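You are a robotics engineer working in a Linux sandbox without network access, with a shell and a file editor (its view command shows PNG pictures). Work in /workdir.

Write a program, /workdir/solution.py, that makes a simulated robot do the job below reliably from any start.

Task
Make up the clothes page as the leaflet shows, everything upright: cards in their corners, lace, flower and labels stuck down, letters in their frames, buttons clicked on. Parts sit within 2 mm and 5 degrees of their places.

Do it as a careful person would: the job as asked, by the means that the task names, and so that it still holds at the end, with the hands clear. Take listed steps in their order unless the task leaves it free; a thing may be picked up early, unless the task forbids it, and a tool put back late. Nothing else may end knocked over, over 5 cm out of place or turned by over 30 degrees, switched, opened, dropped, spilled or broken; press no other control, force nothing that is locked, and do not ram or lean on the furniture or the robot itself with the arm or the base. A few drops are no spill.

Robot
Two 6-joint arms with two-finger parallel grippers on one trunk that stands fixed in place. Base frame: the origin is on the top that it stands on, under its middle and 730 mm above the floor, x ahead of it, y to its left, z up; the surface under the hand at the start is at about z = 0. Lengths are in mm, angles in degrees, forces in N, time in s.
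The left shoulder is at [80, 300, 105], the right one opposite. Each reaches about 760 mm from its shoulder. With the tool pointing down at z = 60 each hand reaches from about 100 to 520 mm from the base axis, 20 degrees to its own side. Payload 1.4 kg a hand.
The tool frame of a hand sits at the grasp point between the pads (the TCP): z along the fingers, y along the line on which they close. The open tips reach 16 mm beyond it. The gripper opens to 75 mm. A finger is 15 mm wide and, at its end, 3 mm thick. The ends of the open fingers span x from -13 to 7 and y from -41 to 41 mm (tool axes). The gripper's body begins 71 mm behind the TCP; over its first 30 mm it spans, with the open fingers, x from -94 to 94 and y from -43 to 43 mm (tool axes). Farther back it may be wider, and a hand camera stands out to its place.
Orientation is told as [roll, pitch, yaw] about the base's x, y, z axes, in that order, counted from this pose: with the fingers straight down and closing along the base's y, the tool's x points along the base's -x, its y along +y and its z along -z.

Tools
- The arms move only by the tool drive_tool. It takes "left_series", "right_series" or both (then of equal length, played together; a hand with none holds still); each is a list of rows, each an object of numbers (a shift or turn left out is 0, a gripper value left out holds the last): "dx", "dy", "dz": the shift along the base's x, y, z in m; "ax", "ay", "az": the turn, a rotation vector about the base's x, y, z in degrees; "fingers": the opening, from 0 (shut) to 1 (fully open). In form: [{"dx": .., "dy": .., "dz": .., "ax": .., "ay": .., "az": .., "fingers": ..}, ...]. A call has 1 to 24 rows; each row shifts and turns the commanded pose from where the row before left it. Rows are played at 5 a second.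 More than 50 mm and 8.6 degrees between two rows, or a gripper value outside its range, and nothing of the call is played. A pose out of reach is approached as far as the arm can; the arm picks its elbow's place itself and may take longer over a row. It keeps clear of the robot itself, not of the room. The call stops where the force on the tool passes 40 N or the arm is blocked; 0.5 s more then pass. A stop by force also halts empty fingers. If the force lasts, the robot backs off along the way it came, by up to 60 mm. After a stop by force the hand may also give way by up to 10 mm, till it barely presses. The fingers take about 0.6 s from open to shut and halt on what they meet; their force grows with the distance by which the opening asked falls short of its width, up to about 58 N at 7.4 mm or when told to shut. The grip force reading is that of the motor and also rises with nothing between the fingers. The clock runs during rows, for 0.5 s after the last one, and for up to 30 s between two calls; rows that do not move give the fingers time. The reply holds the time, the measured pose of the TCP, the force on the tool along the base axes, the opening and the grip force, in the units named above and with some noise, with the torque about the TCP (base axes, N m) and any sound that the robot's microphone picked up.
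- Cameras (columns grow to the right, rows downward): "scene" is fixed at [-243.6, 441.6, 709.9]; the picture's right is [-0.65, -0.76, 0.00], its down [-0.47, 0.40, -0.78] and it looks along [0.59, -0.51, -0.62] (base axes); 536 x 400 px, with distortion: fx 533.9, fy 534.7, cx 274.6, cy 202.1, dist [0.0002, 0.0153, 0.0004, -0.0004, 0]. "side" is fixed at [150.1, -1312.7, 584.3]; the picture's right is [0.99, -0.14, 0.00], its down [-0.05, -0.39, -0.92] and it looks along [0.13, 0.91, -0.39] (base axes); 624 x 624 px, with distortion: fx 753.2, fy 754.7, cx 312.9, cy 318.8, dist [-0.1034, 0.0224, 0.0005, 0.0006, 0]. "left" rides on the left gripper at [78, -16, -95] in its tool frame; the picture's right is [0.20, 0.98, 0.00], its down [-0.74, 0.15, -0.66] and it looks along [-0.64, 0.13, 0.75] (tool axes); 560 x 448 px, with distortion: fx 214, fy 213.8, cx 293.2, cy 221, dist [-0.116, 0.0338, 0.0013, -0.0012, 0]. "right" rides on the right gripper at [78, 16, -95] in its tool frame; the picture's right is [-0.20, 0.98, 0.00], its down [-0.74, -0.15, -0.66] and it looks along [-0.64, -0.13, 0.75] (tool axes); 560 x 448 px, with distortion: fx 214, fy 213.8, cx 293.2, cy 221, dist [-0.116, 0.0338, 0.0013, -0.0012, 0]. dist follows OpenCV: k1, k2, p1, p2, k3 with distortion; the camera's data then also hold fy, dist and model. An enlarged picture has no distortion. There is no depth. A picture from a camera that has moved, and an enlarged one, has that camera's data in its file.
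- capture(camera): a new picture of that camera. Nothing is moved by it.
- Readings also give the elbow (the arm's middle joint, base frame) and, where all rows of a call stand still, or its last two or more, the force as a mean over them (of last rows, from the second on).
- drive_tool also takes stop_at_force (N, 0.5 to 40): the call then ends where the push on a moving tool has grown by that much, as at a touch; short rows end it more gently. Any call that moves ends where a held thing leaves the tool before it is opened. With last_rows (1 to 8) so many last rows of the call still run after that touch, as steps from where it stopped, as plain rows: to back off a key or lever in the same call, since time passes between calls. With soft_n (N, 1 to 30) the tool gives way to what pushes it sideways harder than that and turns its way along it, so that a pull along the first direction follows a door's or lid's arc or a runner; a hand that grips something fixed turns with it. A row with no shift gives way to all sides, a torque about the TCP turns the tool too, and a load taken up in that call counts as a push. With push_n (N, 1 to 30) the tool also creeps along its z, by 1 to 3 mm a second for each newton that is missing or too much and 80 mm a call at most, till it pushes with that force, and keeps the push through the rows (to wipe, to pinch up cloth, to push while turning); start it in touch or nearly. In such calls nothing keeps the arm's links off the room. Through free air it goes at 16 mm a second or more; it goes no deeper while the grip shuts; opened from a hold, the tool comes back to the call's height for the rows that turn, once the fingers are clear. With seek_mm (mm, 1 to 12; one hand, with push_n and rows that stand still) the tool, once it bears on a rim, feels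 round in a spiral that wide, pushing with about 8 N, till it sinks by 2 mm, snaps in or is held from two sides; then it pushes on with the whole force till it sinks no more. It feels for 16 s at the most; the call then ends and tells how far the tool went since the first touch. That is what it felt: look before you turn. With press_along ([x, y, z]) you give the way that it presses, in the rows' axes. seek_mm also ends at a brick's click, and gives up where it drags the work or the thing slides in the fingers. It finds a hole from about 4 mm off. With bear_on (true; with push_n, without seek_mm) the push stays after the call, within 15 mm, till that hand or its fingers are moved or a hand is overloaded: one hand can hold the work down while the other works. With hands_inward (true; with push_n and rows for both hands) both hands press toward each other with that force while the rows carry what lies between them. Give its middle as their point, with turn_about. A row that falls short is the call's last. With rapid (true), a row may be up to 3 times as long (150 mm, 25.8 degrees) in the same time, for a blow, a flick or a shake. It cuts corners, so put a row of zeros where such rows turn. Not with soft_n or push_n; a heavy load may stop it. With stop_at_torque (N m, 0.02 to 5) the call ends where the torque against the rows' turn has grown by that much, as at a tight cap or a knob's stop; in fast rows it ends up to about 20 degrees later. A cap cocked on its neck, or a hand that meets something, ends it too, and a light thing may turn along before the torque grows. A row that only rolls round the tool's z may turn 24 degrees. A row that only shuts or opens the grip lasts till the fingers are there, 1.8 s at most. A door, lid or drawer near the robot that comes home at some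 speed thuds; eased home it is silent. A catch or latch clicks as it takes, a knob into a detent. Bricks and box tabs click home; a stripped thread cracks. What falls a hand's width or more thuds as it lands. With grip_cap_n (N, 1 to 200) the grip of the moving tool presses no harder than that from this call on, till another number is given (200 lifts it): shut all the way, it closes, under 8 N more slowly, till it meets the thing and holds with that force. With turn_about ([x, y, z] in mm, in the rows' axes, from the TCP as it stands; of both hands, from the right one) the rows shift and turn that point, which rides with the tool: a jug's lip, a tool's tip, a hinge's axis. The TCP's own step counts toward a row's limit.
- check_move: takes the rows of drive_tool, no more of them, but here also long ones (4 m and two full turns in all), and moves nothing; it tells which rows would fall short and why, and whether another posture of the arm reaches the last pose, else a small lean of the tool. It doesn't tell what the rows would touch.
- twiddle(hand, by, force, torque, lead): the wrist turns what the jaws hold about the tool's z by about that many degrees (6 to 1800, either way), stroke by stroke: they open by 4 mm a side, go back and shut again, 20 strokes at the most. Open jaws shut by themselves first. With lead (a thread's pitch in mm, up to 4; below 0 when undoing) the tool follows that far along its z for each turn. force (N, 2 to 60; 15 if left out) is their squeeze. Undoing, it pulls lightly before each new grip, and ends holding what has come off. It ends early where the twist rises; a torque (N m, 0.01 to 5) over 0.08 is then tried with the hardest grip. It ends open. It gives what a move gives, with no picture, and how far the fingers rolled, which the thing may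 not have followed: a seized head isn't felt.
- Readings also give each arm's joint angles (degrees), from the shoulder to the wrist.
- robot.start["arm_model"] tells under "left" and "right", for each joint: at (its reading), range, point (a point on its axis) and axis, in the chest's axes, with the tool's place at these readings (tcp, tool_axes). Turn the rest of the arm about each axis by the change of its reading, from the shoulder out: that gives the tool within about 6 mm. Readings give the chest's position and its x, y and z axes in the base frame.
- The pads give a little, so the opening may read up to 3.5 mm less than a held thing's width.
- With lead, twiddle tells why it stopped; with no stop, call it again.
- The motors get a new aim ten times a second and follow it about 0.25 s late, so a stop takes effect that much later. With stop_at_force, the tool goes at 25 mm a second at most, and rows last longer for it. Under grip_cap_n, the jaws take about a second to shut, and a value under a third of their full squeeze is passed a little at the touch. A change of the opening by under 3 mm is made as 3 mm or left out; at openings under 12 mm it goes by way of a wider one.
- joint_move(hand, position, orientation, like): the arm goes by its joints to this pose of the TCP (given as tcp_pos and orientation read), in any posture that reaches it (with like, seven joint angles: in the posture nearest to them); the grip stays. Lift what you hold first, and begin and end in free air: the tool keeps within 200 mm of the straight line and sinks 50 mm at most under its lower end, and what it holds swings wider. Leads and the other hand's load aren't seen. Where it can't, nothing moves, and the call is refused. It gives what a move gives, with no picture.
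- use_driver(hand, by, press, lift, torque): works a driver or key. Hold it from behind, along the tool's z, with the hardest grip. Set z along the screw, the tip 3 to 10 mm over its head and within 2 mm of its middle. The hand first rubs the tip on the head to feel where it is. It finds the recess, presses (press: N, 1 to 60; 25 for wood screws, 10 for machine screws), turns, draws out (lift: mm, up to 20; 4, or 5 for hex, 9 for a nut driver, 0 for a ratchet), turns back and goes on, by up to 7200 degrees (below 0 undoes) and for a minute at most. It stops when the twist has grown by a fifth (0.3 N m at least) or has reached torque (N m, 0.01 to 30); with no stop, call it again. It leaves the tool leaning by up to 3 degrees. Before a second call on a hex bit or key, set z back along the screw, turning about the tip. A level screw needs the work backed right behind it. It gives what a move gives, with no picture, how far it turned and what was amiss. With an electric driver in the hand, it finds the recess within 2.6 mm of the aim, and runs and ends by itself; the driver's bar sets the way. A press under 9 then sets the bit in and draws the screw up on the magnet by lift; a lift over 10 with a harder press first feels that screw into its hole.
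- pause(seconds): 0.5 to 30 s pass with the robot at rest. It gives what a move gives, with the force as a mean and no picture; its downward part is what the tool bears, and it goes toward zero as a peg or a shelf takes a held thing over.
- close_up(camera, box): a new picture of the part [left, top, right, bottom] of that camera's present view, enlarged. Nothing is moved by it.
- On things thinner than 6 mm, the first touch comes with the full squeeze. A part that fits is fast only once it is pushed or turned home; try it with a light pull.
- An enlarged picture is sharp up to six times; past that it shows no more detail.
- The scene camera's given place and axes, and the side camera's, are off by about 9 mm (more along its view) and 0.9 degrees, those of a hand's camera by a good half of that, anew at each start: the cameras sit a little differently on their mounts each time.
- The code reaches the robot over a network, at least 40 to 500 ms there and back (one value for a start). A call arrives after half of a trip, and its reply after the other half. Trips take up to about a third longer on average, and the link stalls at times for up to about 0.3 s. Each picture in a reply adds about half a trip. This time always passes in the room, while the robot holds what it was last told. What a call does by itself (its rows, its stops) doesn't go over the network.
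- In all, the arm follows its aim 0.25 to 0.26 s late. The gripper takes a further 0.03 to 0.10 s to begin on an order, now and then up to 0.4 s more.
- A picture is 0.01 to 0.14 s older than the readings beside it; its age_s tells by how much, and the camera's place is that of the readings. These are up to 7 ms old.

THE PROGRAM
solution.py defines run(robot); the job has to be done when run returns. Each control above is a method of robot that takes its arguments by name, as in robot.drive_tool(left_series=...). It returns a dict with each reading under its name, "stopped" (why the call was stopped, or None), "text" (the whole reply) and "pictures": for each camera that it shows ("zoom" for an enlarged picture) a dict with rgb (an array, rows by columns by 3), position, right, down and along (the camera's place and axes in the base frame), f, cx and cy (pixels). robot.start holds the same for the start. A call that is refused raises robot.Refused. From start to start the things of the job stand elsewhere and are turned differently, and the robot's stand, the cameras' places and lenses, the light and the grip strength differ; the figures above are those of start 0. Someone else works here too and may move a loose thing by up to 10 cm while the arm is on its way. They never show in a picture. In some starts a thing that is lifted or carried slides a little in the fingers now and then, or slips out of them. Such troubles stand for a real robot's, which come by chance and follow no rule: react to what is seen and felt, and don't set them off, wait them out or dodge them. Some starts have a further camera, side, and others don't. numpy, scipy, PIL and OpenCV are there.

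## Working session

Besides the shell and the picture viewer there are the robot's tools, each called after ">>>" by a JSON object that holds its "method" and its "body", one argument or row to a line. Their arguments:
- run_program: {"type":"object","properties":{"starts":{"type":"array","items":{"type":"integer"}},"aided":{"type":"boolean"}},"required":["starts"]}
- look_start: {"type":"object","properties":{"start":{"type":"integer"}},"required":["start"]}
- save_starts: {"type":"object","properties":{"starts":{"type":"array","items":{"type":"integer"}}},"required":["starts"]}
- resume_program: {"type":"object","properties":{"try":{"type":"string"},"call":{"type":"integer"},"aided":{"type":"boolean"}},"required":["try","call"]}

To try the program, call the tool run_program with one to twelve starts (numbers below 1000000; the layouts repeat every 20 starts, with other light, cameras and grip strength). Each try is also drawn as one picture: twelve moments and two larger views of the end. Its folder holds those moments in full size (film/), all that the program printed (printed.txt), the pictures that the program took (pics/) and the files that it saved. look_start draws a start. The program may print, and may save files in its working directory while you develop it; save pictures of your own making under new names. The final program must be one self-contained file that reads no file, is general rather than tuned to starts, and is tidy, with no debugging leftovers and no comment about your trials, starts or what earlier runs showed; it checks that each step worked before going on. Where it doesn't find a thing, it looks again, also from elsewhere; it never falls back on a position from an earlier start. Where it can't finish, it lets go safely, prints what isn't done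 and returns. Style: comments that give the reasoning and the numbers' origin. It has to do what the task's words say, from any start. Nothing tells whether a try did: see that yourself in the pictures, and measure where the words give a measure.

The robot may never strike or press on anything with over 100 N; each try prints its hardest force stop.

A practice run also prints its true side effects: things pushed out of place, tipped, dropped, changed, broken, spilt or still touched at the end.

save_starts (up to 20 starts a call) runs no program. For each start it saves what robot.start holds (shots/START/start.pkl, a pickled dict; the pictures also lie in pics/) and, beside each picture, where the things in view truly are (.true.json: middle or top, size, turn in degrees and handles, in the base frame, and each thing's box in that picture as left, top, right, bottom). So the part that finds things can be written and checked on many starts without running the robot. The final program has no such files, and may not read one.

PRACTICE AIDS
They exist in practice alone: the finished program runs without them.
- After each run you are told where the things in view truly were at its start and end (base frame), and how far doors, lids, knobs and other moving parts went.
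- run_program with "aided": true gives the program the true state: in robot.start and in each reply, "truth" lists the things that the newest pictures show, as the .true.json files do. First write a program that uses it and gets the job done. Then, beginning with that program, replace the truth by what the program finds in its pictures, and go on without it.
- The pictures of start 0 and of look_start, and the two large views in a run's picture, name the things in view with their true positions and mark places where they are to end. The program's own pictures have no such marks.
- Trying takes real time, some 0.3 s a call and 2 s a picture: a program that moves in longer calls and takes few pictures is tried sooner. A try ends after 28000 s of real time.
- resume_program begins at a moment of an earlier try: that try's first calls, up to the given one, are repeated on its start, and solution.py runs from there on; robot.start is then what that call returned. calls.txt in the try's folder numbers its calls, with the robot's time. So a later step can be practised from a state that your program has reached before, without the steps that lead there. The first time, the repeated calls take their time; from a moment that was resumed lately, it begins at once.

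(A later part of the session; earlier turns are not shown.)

View /workdir/v/a.png

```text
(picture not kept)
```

```bash
cd /workdir; ls; ls src dev runs; wc -l src/*; cat build.sh
```

```text
__pycache__
build.sh
dev
mont.py
pics
runs
shots
solution.py
src
start0
v
dev:
base0.py
e1.py
e2.py
e3.py
e4.py
e5.py
e6.py
e7.py
e8.py
err0.pkl
guard.py
lib.py
shim0.py
vis0.py

runs:
002_start12
003_start0
004_start0
004_start3
005_start0
006_start0
006_start3
007_start0
008_start0
008_start3
008_start5
008_start6
009_start0
009_start14
009_start3
009_start6
010_start1
010_start12
010_start14
010_start16
010_start18
010_start2
010_start6
010_start7
010_start9

src:
00_head.py
10_geometry.py
15_kit.py
17_parts.py
20_view.py
25_fit.py
30_model.py
40_room.py
45_fingers.py
50_hand.py
   14 src/00_head.py
   74 src/10_geometry.py
   34 src/15_kit.py
   62 src/17_parts.py
  166 src/20_view.py
   95 src/25_fit.py
  153 src/30_model.py
   61 src/40_room.py
   35 src/45_fingers.py
  129 src/50_hand.py
  823 total
#!/bin/sh
# usage: build.sh [dev files...]
cat src/*.py "$@" > solution.py && python -m py_compile solution.py
```

```bash
cd /workdir; cat src/00_head.py src/10_geometry.py src/15_kit.py src/17_parts.py src/20_view.py
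```

```text
"""Makes up the clothes page."""
import itertools

import cv2
import numpy as np
from numpy.lib.stride_tricks import sliding_window_view
from numpy.linalg import norm
from scipy.ndimage import gaussian_filter1d, maximum_filter1d
from scipy.spatial import cKDTree
from scipy.spatial.transform import Rotation

cv2.setNumThreads(1)
DEGREE = np.pi / 180
UP = np.array([0.0, 0, 1])


# ---------------------------------------------------------------------------------------------
# Rigid motions
# ---------------------------------------------------------------------------------------------

def unit(vectors):
    return vectors / np.maximum(norm(vectors, axis=-1, keepdims=True), 1e-9)


def rot(*vector):
    """Rotation matrix of a rotation vector in degrees."""
    return cv2.Rodrigues(np.radians(np.array(vector, float).ravel()))[0]


def turn_of(matrix):
    """Rotation vector, in degrees, of a rotation matrix or pose."""
    return np.degrees(Rotation.from_matrix(matrix[..., :3, :3]).as_rotvec())


def pose(place=(0, 0, 0), axes=None):
    out = np.eye(4)
    out[:3, 3] = place
    if axes is not None:
        out[:3, :3] = axes
    return out


def inverse(frame):
    return pose(-frame[:3, 3] @ frame[:3, :3], frame[:3, :3].T)


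def apply(frame, points):
    return np.asarray(points, float) @ frame[:3, :3].T + frame[:3, 3]


def moved(frame, step):
    """The frame shifted by step[:3] and turned about its own origin by step[3:] (outer axes)."""
    axes = rot(step[3:]) @ frame[:3, :3] if len(step) > 3 else frame[:3, :3]
    return pose(frame[:3, 3] + np.asarray(step[:3]), axes)


def raised(frame, height):
    return moved(frame, (0, 0, height))


def gap(frame, goal):
    """The step for which moved(frame, step) is the goal."""
    return np.r_[goal[:3, 3] - frame[:3, 3], turn_of(goal[:3, :3] @ frame[:3, :3].T)]


def cross_matrix(v):
    return np.array([[0, -v[2], v[1]], [v[2], 0, -v[0]], [-v[1], v[0], 0.0]])


def firmness(doubts, axes=np.eye(3)):
    """Inverse covariance of a pose that is unsure by so much along and about these axes."""
    both = np.kron(np.eye(2), axes)
    return both @ np.diag(np.array(doubts, float) ** -2) @ both.T


def robust_fit(residuals, start, stiffness, scale, rounds=6, first=None):
    """Gauss-Newton fit of a pose. Residuals beyond `scale` fade out (Cauchy weights), and
    `stiffness`, an inverse covariance, ties the pose to `start`."""
    step = np.zeros(6) if first is None else gap(start, first)
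    for _ in range(rounds):
        now = residuals(moved(start, step))
        slopes = np.array([residuals(moved(start, step + d)) - now for d in 0.01 * np.eye(6)]) / 0.01
        weighted = slopes / (scale ** 2 + now ** 2)
        change = np.linalg.solve(weighted @ slopes.T + stiffness, -weighted @ now - stiffness @ step)
        step += change
        if np.abs(change).max() < 0.01:
            break
    return moved(start, step)


# ---------------------------------------------------------------------------------------------
# The kit. Page frame: origin on the page's middle, X to the reader's right, Y away, Z up.
# Places are those that the leaflet draws; sizes and heights are those of the kit's pieces.
# ---------------------------------------------------------------------------------------------

TABLE, MAT, STAND = -21, -3, 7
MAT_AREA = (-385, -130), (385, 170)
PAGE_AREA = (-101, -101), (101, 101)
STOPS = [((-48, 102), (48, 113)), ((-48, -113), (48, -102)),
         ((102, -48), (113, 48)), ((-113, -48), (-102, 48))]
STOP_HEIGHT, RIM_HEIGHT, STUD_HEIGHT = 5, 2.5, 4
SLOTS = {"outfit": (-57, 26), "floral": (29, 26), "style": (-57, -54), "brands": (29, -54)}
FRAMES = [(x, 80) for x in range(-75, 76, 25)]
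STUDS = [(86, y) for y in (46, 6, -34, -74)]
SIGNS = np.array([(1, 1), (-1, 1), (-1, -1), (1, -1)])


def bar(middle, half):
    return np.subtract(middle, half), np.add(middle, half)


# The legs of the photo corners, and the walls of the letter frames.
RIMS = ([bar(slot + sign * offset, half) for slot in SLOTS.values() for sign in SIGNS
         for offset, half in (((40, 25), (1.3, 7)), ((34.5, 30.5), (7, 1.3)))]
        + [bar(frame + sign * np.array(offset), half) for frame in FRAMES for sign in (1, -1)
           for offset, half in (((11, 0), (1.3, 12)), ((0, 11), (12, 1.3)))])

# The page's polka dots: 23 rows, every other one shifted by half a step.
DOT_PITCH = 8.989
DOTS = np.array([(x, 99.16 - DOT_PITCH * row, 0) for row in range(23)
                 for x in np.arange(-92.39 - DOT_PITCH / 2 * (row % 2), 99, DOT_PITCH)])
DOT_TREE = cKDTree(DOTS)


class Shape:
    """An upright box or cylinder with rounded edges, kept as points along those edges."""

    def __init__(self, size, rounding=0.0, is_round=False):
        self.size, self.rounding, self.is_round = np.array(size, float), rounding, is_round
        turns = np.arange(40) * np.pi / 20
        plan = np.c_[np.cos(turns), np.sin(turns)] if is_round else SIGNS
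        self.corners = np.array([(*xy, z) for xy in plan[::1 + is_round] for z in (1, -1)]) * self.size / 2
        top = np.c_[plan, np.ones(len(plan))] * (self.size / 2 - rounding)
        bottom = top * (1, 1, -1)
        walls = unit(np.cross(top - np.roll(top, 1, axis=0), UP))
        samples = []
        for k, wall in enumerate(walls):
            for a, b, other in ((top[k - 1], top[k], UP), (bottom[k - 1], bottom[k], -UP),
                                (top[k - 1], bottom[k - 1], walls[k - 1])):
                count = int(norm(b - a) / self.size.max() * 20) + 1
                samples += [(a + (b - a) * (n + 0.5) / count, unit(b - a), wall, other) for n in range(count)]
        self.points, self.along, self.face, self.other_face = np.array(samples).transpose(1, 0, 2)

    def edges(self, eye):
        """Edge points that show from `eye`, the way out from each across the line of sight, and
        whether it lies on the outline."""
        sight = unit(eye - self.points)
        facing = np.array([(sight * face).sum(axis=1) for face in (self.face, self.other_face)])
        between = self.face + self.other_face
        outline = facing.prod(axis=0) < 0
        shown = outline | ((facing.min(axis=0) > 0.2) & (norm(between, axis=1) < 1.5))
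        out = unit(np.cross(self.along, sight))
        out *= np.where((out * between).sum(axis=1) < 0, -1, 1)[:, None]
        points = self.points + self.rounding * np.where(outline[:, None], out, unit(between))
        return points[shown], out[shown], outline[shown]


SHAPES = {"card": Shape((76, 57, 5)), "lace": Shape((74, 20, 4)), "flower": Shape((26, 26, 16), 3, True),
          "label": Shape((40, 13, 6), 0.5), "tile": Shape((18, 18, 12), 0.8), "button": Shape((16, 16, 10), 0.8, True)}


class Part:
    def __init__(self, name, kind, place, tint):
        self.name, self.kind, self.shape = name, kind, SHAPES[kind]
        self.size = self.shape.size
        self.place = raised(pose(place), self.size[2] / 2)
        self.tint = np.array(tint)
        self.pose = None

    def corners(self, frame=None):
        return apply(self.pose if frame is None else frame, self.shape.corners)


def kit():
    tints = {"outfit": (0.3, 0.1), "floral": (0.2, -0.05), "style": (0.1, 0.03), "brands": (0.1, -0.17)}
    parts = [Part(name + " card", "card", (*slot, 0), tints[name]) for name, slot in SLOTS.items()]
    x, y = SLOTS["floral"]
    parts += [Part("lace", "lace", (x, y, 5), (0.1, 0.03)), Part("flower", "flower", (x - 18, y, 9), (0.2, -0.12))]
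    x, y = SLOTS["brands"]
    parts += [Part(name + " label", "label", (x - 8, y + up, 5), tint)
              for name, up, tint in (("grey", 17, (-0.02, 0.05)), ("red", 0, (0.7, 0.1)), ("black", -17, (0, 0)))]
    tints = (0.82, 0.1), (0.42, -0.45), (0.15, -0.7), (-0.33, -0.33), (-0.62, 0.01), (-0.34, 0.36), (0.22, 0.42)
    parts += [Part("letter " + letter, "tile", (*frame, 0), tint) for letter, frame, tint in zip("CLOTHES", FRAMES, tints)]
    return parts + [Part(f"button {n}", "button", (*stud, 0), (0.16, -0.42)) for n, stud in enumerate(STUDS, 1)]


# ---------------------------------------------------------------------------------------------
# Pictures
# ---------------------------------------------------------------------------------------------

BLACK = 5          # added to pixel values, so that grain in the dark does not pass for colour
FEWEST_DOTS = 8


def read_pose(reply, side):
    turn = Rotation.from_euler("xyz", reply[side + "_orientation"], degrees=True)
    return pose(reply[side + "_tcp_pos"], turn.as_matrix() @ np.diag([-1.0, 1, -1]))


def camera_pose(picture):
    axes = np.c_[picture["right"], picture["down"], picture["along"]]
    return pose(picture["position"], rot(turn_of(axes)))


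def blur(image, sigma):
    return cv2.GaussianBlur(image, (0, 0), sigma)


def disc(radius):
    return cv2.getStructuringElement(cv2.MORPH_ELLIPSE, (2 * int(round(radius)) + 1,) * 2)


def sheet(low, high, pitch, height=0.0):
    """A level grid of points, indexed [y, x]."""
    x, y = np.meshgrid(*(np.arange(a, b + pitch / 2, pitch) for a, b in zip(low, high)))
    return np.dstack([x, y, np.full(x.shape, height)])


class View:
    """A picture with its lens and its camera's pose in the page frame."""

    def __init__(self, picture, camera):
        self.rgb = np.ascontiguousarray(picture["rgb"])
        self.size = np.array(self.rgb.shape[1::-1])
        self.focal = np.array([picture["f"], picture.get("fy", picture["f"])], float)
        # The robot counts from the first pixel's corner, OpenCV from its middle.
        self.centre = np.array([picture["cx"], picture["cy"]]) - 0.5
        self.distortion = np.array(picture.get("dist", np.zeros(5)), float)
        self.camera = camera
        self.clear = np.ones(self.rgb.shape[:2], np.uint8)
        self.white = np.ones(3, np.float32)

    def project(self, points, camera=None):
        camera = self.camera if camera is None else camera
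        local = (np.asarray(points, float) - camera[:3, 3]) @ camera[:3, :3]
        flat = np.clip(local[..., :2] / np.maximum(local[..., 2:], 1), -8, 8)
        if self.distortion.any():
            k1, k2, p1, p2, k3 = self.distortion
            x, y = flat[..., 0], flat[..., 1]
            r2 = x * x + y * y
            gain = 1 + r2 * (k1 + r2 * (k2 + r2 * k3))
            flat = np.stack([x * gain + 2 * p1 * x * y + p2 * (r2 + 2 * x * x),
                             y * gain + p1 * (r2 + 2 * y * y) + 2 * p2 * x * y], -1)
        return np.clip(flat * self.focal + self.centre, -9999, 9999)

    def rays(self, pixels):
        """Directions in the page frame in which these pixels look."""
        flat = (np.asarray(pixels, float).reshape(-1, 1, 2) - self.centre) / self.focal
        flat = cv2.undistortPointsIter(flat, np.eye(3), self.distortion, None, None, (3, 40, 1e-9))
        return np.c_[flat[:, 0], np.ones(len(flat))] @ self.camera[:3, :3].T

    def on_level(self, pixels, height):
        rays = self.rays(pixels)
        return self.camera[:3, 3] + rays * (height - self.camera[2, 3]) / np.minimum(rays[:, 2:], -0.01)

    @staticmethod
    def at(image, pixels):
        grid = np.float32(pixels).reshape(-1, pixels.shape[-2], 2)
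        values = cv2.remap(image, grid, None, cv2.INTER_LINEAR)
        return values.reshape(pixels.shape[:-1] + image.shape[2:])

    def colours(self, pixels):
        """Log colours against the page's white, in which a shadow only adds a constant; and
        whether each pixel shows the room rather than the gripper."""
        values = np.log((self.at(self.rgb, pixels).astype(np.float32) + BLACK) / self.white)
        return values, self.at(self.clear, pixels) > 0

    def sample(self, points):
        return self.colours(self.project(points))


# ---------------------------------------------------------------------------------------------
# The page's polka dots tell where a camera is
# ---------------------------------------------------------------------------------------------

def find_dots(view, reach):
    """Pixels of all that looks like a dot within `reach` of the page's supposed middle."""
    pitch = 0.4
    grid = sheet((-reach, -reach), (reach, reach), pitch)
    colours, seen = view.sample(grid)
    # Pink ink takes away green and blue, by about a fifth; anything darker is an edge.
    ink = 0.6 * colours[..., 1] + 0.4 * colours[..., 2]
    score = blur(ink, 1.5 / pitch) - blur(ink, 0.7 / pitch)
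    smooth, around = blur(ink, 0.5 / pitch), disc(3 / pitch)
    good = ((cv2.dilate(smooth, around) - cv2.erode(smooth, around) < 0.36)
            & (cv2.erode(np.uint8(seen), around, borderValue=0) > 0)
            & (score > 0.025) & (score == cv2.dilate(score, around)))
    y, x = np.nonzero(good)
    points = grid[y, x]
    for axis, (dy, dx) in enumerate(((0, 1), (1, 0))):
        before, here, after = score[y - dy, x - dx], score[y, x], score[y + dy, x + dx]
        points[:, axis] += pitch * (before - after) / (2 * (before - 2 * here + after) - 1e-9)
    return view.project(points)


def fit_dots(view, pixels, stiffness):
    """Corrects a camera pose that is within 4 mm or so; gives the number of dots that agree."""
    if len(pixels) < FEWEST_DOTS:
        return 0
    guess = view.camera
    seen = view.on_level(pixels, 0)
    offsets = DOTS[DOT_TREE.query(seen)[1]] - seen
    votes = (norm(offsets[:, None] - offsets, axis=2) < 0.7).sum(axis=1)
    view.camera = moved(guess, offsets[votes.argmax()])
    for limit in (1.5, 0.7):
        distance, nearest = DOT_TREE.query(view.on_level(pixels, 0))
        dots, spots = DOTS[nearest[distance < limit]], pixels[distance < limit]
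        view.camera = robust_fit(lambda camera: (view.project(dots, camera) - spots).ravel(),
                                 guess, stiffness, 0.3, rounds=10)
    agreeing = int((DOT_TREE.query(view.on_level(pixels, 0))[0] < 0.25).sum())
    if agreeing < FEWEST_DOTS:
        view.camera = guess
        return 0
    return agreeing


def find_page(view):
    """Finds the camera's pose from a guess that may be off by 10 degrees and 150 mm."""
    pixels = find_dots(view, 240)
    if len(pixels) < 60:
        return False
    # The steps between neighbouring dots fix the camera's turn and height.
    steps = DOT_PITCH * np.array([(1, 0), (-1, 0), (0.5, 1), (-0.5, 1), (0.5, -1), (-0.5, -1)])
    for limit in (3, 2, 1):
        seen = view.on_level(pixels, 0)[:, :2]
        pairs = cKDTree(seen).query_pairs(1.4 * DOT_PITCH, output_type="ndarray")
        miss = norm((seen[pairs[:, 1]] - seen[pairs[:, 0]])[:, None] - steps, axis=2)
        close = miss.min(axis=1, initial=9) < limit
        if close.sum() < 60:
            return False
        pairs, wanted = pairs[close], steps[miss.argmin(axis=1)[close]]

        def residuals(camera):
            view.camera = camera
            spots = view.on_level(pixels, 0)[:, :2]
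            return (spots[pairs[:, 1]] - spots[pairs[:, 0]] - wanted).ravel()
        view.camera = robust_fit(residuals, view.camera, 1e-3 * np.eye(6), 0.3)

    # The dark corners and frames tell which dot is which.
    drawing = np.zeros((211, 211), np.float32)
    for low, high in RIMS:
        cv2.rectangle(drawing, np.int32(np.round(low) + 105), np.int32(np.round(high) + 105), -1, -1)
    colours, seen = view.sample(sheet((-270, -210), (270, 210), 1, RIM_HEIGHT / 2))
    edges = np.clip(blur(colours[..., 1], 1.2) - blur(colours[..., 1], 4), -0.4, 0.4)
    edges *= cv2.erode(np.uint8(seen), disc(7))
    match = cv2.matchTemplate(edges, blur(drawing, 1.2) - blur(drawing, 4), cv2.TM_CCORR)
    x, y = cv2.minMaxLoc(match)[3]
    view.camera = moved(view.camera, (165 - x, 105 - y, 0))
    lattice = pixels[np.unique(pairs)]
    return fit_dots(view, lattice, 1e-3 * np.eye(6)) > 0.7 * len(lattice)
```

```bash
cd /workdir; cat src/25_fit.py src/30_model.py
```

```text
# ---------------------------------------------------------------------------------------------
# Fitting a part's shape to a picture
# ---------------------------------------------------------------------------------------------

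def tint_of(colours):
    """Red and blue against green: the part of a colour that shade leaves alone."""
    return colours[..., [0, 2]] - colours[..., 1:2]


def tint_gap(colours, tint):
    """Distance from a tint, which gloss and deep shade may thin down to two thirds."""
    tints = tint_of(colours)
    strength = np.clip(tints @ tint / max(tint @ tint, 1e-6), 0.65, 1.25)
    return norm(tints - strength[..., None] * tint, axis=-1)


def likeness(colours, tint):
    return np.exp(-0.5 * (tint_gap(colours, tint) / (0.025 + 0.08 * norm(tint))) ** 2)


def contrasts(colours):
    """Channels in which to look for edges; tint counts double, since shadows have none."""
    return np.concatenate([colours.mean(axis=-1, keepdims=True), 2 * tint_of(colours)], axis=-1)


def search_shape(view, part, frames, reach):
    """Slides each of these poses, which share a line of sight, up to `reach` across that line.
    Gives (score, slid pose) for all, best first: edges must meet edges that run the same way."""
    eye = view.camera[:3, 3]
    sight = frames[0][:3, 3] - eye
    across = unit(np.cross(view.camera[:3, 1], sight))
    screen = pose(eye, np.c_[across, np.cross(unit(sight), across), unit(sight)])
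    distance, pitch = norm(sight), min(1.0, part.size.max() / 30)
    slide = int(reach / pitch)
    half = slide + int(0.7 * norm(part.size) / pitch) + 4
    colours, seen = view.sample(apply(screen, sheet([-half * pitch] * 2, [half * pitch] * 2, pitch, distance)))
    seen = cv2.erode(np.uint8(seen), disc(1)) > 0
    down, right = np.gradient(blur(contrasts(colours), 1.0), axis=(0, 1))
    ways = np.arange(12) * np.pi / 12
    steep = np.array([norm(right * np.cos(way) + down * np.sin(way), axis=2) for way in ways], np.float32)
    steep = np.maximum(steep - 1.5 * np.roll(steep, 6, axis=0), 0)
    window = (2 * slide + 1,) * 2
    edges = sliding_window_view(np.where(seen, steep / (steep + 0.04), 0.2), window, axis=(1, 2))
    own = sliding_window_view(np.float32(np.where(seen, likeness(blur(colours, 1.0), part.tint), 0.3)), window)

    results = []
    for frame in frames:
        points, out, outline = part.shape.edges(apply(inverse(frame), eye))
        local = apply(inverse(screen) @ frame, [points, points - 1.3 * out, points + 1.3 * out])
        on, inside, outside = local[..., :2] / local[..., 2:] * distance / pitch + half - slide + 0.5
        way = np.int32(np.round(np.arctan2(*(outside - on).T[::-1]) * 12 / np.pi)) % 12
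        on, inside, outside = np.int32(np.clip([on, inside, outside], 0, 2 * (half - slide)))[..., ::-1]
        score = edges[way, *on.T].mean(axis=0)
        if part.kind in ("tile", "button", "flower"):
            score = (score + (own[*inside[outline].T] - own[*outside[outline].T]).mean(axis=0)) / 2
        _, best, _, shift = cv2.minMaxLoc(score)
        scale = pitch * norm(frame[:3, 3] - eye) / distance
        results.append((best, moved(frame, screen[:3, :2] @ np.subtract(shift, slide) * scale)))
    return sorted(results, key=lambda result: -result[0])


def fit_shape(view, part, frame, stiffness, anchor=None):
    """Draws a pose that is within a millimetre or so onto the picture's edges. Gives it with
    the share of the outline that lies on an edge. `stiffness` ties it to `anchor`."""
    anchor = frame if anchor is None else anchor
    for reach in (1.5, 0.9, 0.6):
        points, out, outline = part.shape.edges(apply(inverse(frame), view.camera[:3, 3]))
        # Between two faces of one colour, a rounded edge has no sharp place.
        used = outline | (part.shape.rounding == 0)
        points, out = points[used], out[used]
        offsets = np.arange(-reach - 0.6, reach + 0.61, 0.1)
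        along = unit(np.cross(out, apply(inverse(frame), view.camera[:3, 3]) - points))
        lines = points[:, None] + offsets[:, None] * out[:, None]
        colours, seen = view.sample(apply(frame, [lines + shift * along[:, None] for shift in (-0.3, 0, 0.3)]))
        steep = norm(gaussian_filter1d(contrasts(colours.mean(axis=0)), 1.8, axis=1, order=1), axis=2)
        index = 6 + (steep * np.exp(-0.5 * (offsets / reach) ** 2))[:, 6:-6].argmax(axis=1)
        rows = np.arange(len(points))
        for _ in range(2):
            index += steep[rows[:, None], index[:, None] + (-1, 0, 1)].argmax(axis=1) - 1
        before, peak, after = (steep[rows, index + k] for k in (-1, 0, 1))
        shown = seen[1, rows, index]
        good = shown & (peak >= np.maximum(before, after)) & (peak > 0.008)
        if good.sum() < 12:
            return frame, 0.0
        found = offsets[index] + 0.05 * (before - after) / np.minimum(before - 2 * peak + after, -1e-9)
        targets = apply(frame, points + found[:, None] * out)[good]
        normals = unit(np.cross(targets - view.camera[:3, 3], along[good] @ frame[:3, :3].T))
        weights = peak[good] / (peak[good] + 0.01)

        def residuals(trial):
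            return ((apply(trial, points[good]) - targets) * normals).sum(axis=1) * weights
        frame = robust_fit(residuals, anchor, stiffness, reach / 4, rounds=8, first=frame)
    return frame, (np.abs(residuals(frame)) < 0.3 * weights).sum() / max(shown.sum(), 0.5 * len(shown))


# ---------------------------------------------------------------------------------------------
# Where the hand truly is
# ---------------------------------------------------------------------------------------------

JOINTS = [0, 1, 3, 4, 5, 6]    # the third of the seven readings is a filler
TIP_BEYOND_TCP = 16
STRAIGHT_ELBOW = 30            # nearer to straight, the elbow has little leverage left
# Where the search for the page begins: in the middle of the space that both hands reach.
BASE_GUESS = pose((-45, -330, -22), rot(0, 0, 90))


class ArmModel:
    """Maps motor angles to the true pose of the hand camera in the page frame.

    The readings are off by degrees, so the arm's stand, the joints' zeros, the wrist's sag and
    the camera's mount are fitted to the poses that the page's dots give."""

    # How far the 6 stand, 6 zero, 2 sag and 6 mount figures may be off (mm, degrees).
    DOUBT = np.array([150, 60, 15, 1, 1, 5] + [3] * 6 + [0.3] * 2 + [5] * 3 + [0.6] * 3, float)
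    # Play between motor and link, which no reading shows (degrees).
    PLAY = np.array([0.13, 0.04, 0.04, 0.06, 0.12, 0.08])

    def __init__(self, start, side):
        told = start["arm_model"][side]
        chest = pose(start["chest position"], np.array(start["chest axes"]).T)
        self.at = np.array(told["at"])[JOINTS]
        self.low, self.high = np.array(told["range"])[JOINTS].T
        self.points = apply(chest, np.array(told["point"])[JOINTS])
        axes = np.array(told["axis"])[JOINTS] @ chest[:3, :3].T
        self.axes = axes / norm(axes, axis=1)[:, None]
        self.tool = chest @ pose(told["tcp"], rot(turn_of(np.array(told["tool_axes"]).T)))
        self.mount = inverse(read_pose(start, side)) @ camera_pose(start["pictures"][side])
        self.fingertips = inverse(self.mount) @ pose((0, 0, TIP_BEYOND_TCP))
        self.errors = np.zeros(len(self.DOUBT))
        self.doubt = np.diag(self.DOUBT ** 2)
        self.sightings = []

    def chain(self, angles):
        """Tool pose, and a point on and the direction of each joint axis, in the base frame."""
        axes, shift, points, directions = np.eye(3), np.zeros(3), [], []
        for point, axis, angle in zip(self.points, self.axes, angles - self.at):
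            points.append(axes @ point + shift)
            directions.append(axes @ axis)
            axes = axes @ cv2.Rodrigues(axis * (angle * DEGREE))[0]
            shift = points[-1] - axes @ point
        return pose(shift, axes) @ self.tool, np.array(points), np.array(directions)

    @staticmethod
    def jacobian(place, points, directions):
        """Step of a frame at `place` per degree of each joint."""
        arm = place - points
        sweep = (directions[:, [1, 2, 0]] * arm[:, [2, 0, 1]]
                 - directions[:, [2, 0, 1]] * arm[:, [1, 2, 0]])
        return np.vstack([sweep.T * DEGREE, directions.T])

    def told(self, angles):
        """The TCP as the robot itself reckons it, and its Jacobian."""
        tool, points, directions = self.chain(angles)
        return tool, self.jacobian(tool[:3, 3], points, directions)

    def camera(self, angles):
        """True camera pose, and its slopes by the fitted figures."""
        _, points, directions = self.chain(angles)
        # The hand's weight hangs about 1.6 times as far out from the wrist as the roll joint.
        levers = self.jacobian(points[3] + 1.6 * (points[5] - points[3]), points, directions)[2, 3:5]
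        true = angles + self.errors[6:12]
        true[3:5] += self.errors[12:14] * levers
        tool, points, directions = self.chain(true)
        stand = self.stand()
        camera = stand @ tool @ self.mount @ moved(np.eye(4), self.errors[14:])
        joints = self.jacobian(camera[:3, 3], apply(stand, points), directions @ stand[:3, :3].T)
        by_stand = np.eye(6)
        by_stand[:3, 3:] = -cross_matrix(camera[:3, 3] - stand[:3, 3]) * DEGREE
        by_mount = np.kron(np.eye(2), camera[:3, :3])
        return camera, np.hstack([by_stand, joints, joints[:, 3:5] * levers, by_mount])

    def stand(self):
        return moved(BASE_GUESS, self.errors[:6])

    def hand(self, angles):
        """True hand frame (tool axes, origin between the fingertips), and its Jacobian."""
        camera, slopes = self.camera(angles)
        hand = camera @ self.fingertips
        joints = slopes[:, 6:12].copy()
        joints[:3] -= cross_matrix(hand[:3, 3] - camera[:3, 3]) @ joints[3:] * DEGREE
        return hand, joints

    def scatter(self, slopes):
        """Covariance of one camera pose: the joints' play, and what the model leaves out."""
        play = slopes[:, 6:12] * self.PLAY
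        return play @ play.T + np.diag([0.25] * 3 + [0.05] * 3) ** 2

    def learn(self, angles, camera):
        """Adds one true camera pose and refits the errors to all of them."""
        self.sightings.append((angles, camera))
        for _ in range(3 if len(self.sightings) < 6 else 1):
            known, pull = np.diag(self.DOUBT ** -2), -self.errors / self.DOUBT ** 2
            for seen_at, seen in self.sightings:
                guess, slopes = self.camera(seen_at)
                miss, weight = gap(guess, seen), np.linalg.inv(self.scatter(slopes))
                if len(self.sightings) > 6:
                    weight = weight / max(1, miss @ weight @ miss / 20)
                known += slopes.T @ weight @ slopes
                pull += slopes.T @ weight @ miss
            self.doubt = np.linalg.inv(known)
            self.errors = self.errors + self.doubt @ pull

    @staticmethod
    def solve(forward, goal, angles):
        """Damped Newton inverse of `forward`; None if the goal is beyond the arm's length."""
        weights = np.array([1, 1, 1, 3.5, 3.5, 3.5])
        for _ in range(25):
            now, slopes = forward(angles)
            miss, slopes = gap(now, goal) * weights, slopes * weights[:, None]
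            if norm(miss) < 0.01:
                return angles
            change = slopes.T @ np.linalg.solve(slopes @ slopes.T + 0.002 * np.eye(6), miss)
            angles = angles + change * min(1, 30 / np.abs(change).max())
        return None

    def postures(self, hands):
        """Motor angles for many true hand poses at once, in closed form.

        Shoulder, elbow and wrist pitch turn in one upright plane, and the last two axes meet
        in a point of that plane."""
        shoulder_at = np.array([0, 0, 90, 90, 90, 0.0])
        tool, points, directions = self.chain(shoulder_at)
        wrist = np.r_[points[5, :2], points[4, 2]]
        hand_in_tool = self.mount @ moved(np.eye(4), self.errors[14:]) @ self.fingertips
        tools = inverse(self.stand()) @ np.reshape(hands, (-1, 4, 4)) @ inverse(hand_in_tool)
        centre = tools[:, :3, :3] @ apply(inverse(tool), wrist) + tools[:, :3, 3] - points[0]
        swing = np.arctan2(centre[:, 1], centre[:, 0])
        in_plane = Rotation.from_rotvec(-swing[:, None] * UP).as_matrix() @ tools[:, :3, :3]
        pitch, lean, roll = Rotation.from_matrix(in_plane @ tool[:3, :3].T).as_euler("YXZ").T

        # In the plane, a link is a complex number (up + i * out) that a joint turns.
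        upper, fore, last, first = ((b - a) @ (1j, 0, 1) for a, b in (
            points[1:3], points[2:4], (points[3], wrist), points[0:2]))
        span = centre[:, 2] + 1j * norm(centre[:, :2], axis=1) - first - last * np.exp(1j * pitch)
        cosine = (abs(span) ** 2 - abs(upper) ** 2 - abs(fore) ** 2) / (2 * abs(upper * fore))
        elbow = np.arccos(np.clip(cosine, -1, 1)) - np.angle(fore / upper)
        shoulder = np.angle(span / (upper + fore * np.exp(1j * elbow)))
        turns = np.degrees(np.c_[swing, shoulder, elbow, pitch - shoulder - elbow, lean, roll])
        senses = np.sign(directions[range(6), [2, 1, 1, 1, 0, 2]])
        return shoulder_at + turns * senses - self.errors[6:12]

    def spare(self, hands):
        """Degrees left to the nearest joint limit; the stretched elbow counts as one."""
        angles = self.postures(hands)
        low = np.maximum(self.low, [-110, -88, STRAIGHT_ELBOW, -88, 2, -118])
        return np.minimum(angles - low, self.high - angles).min(axis=1)
```

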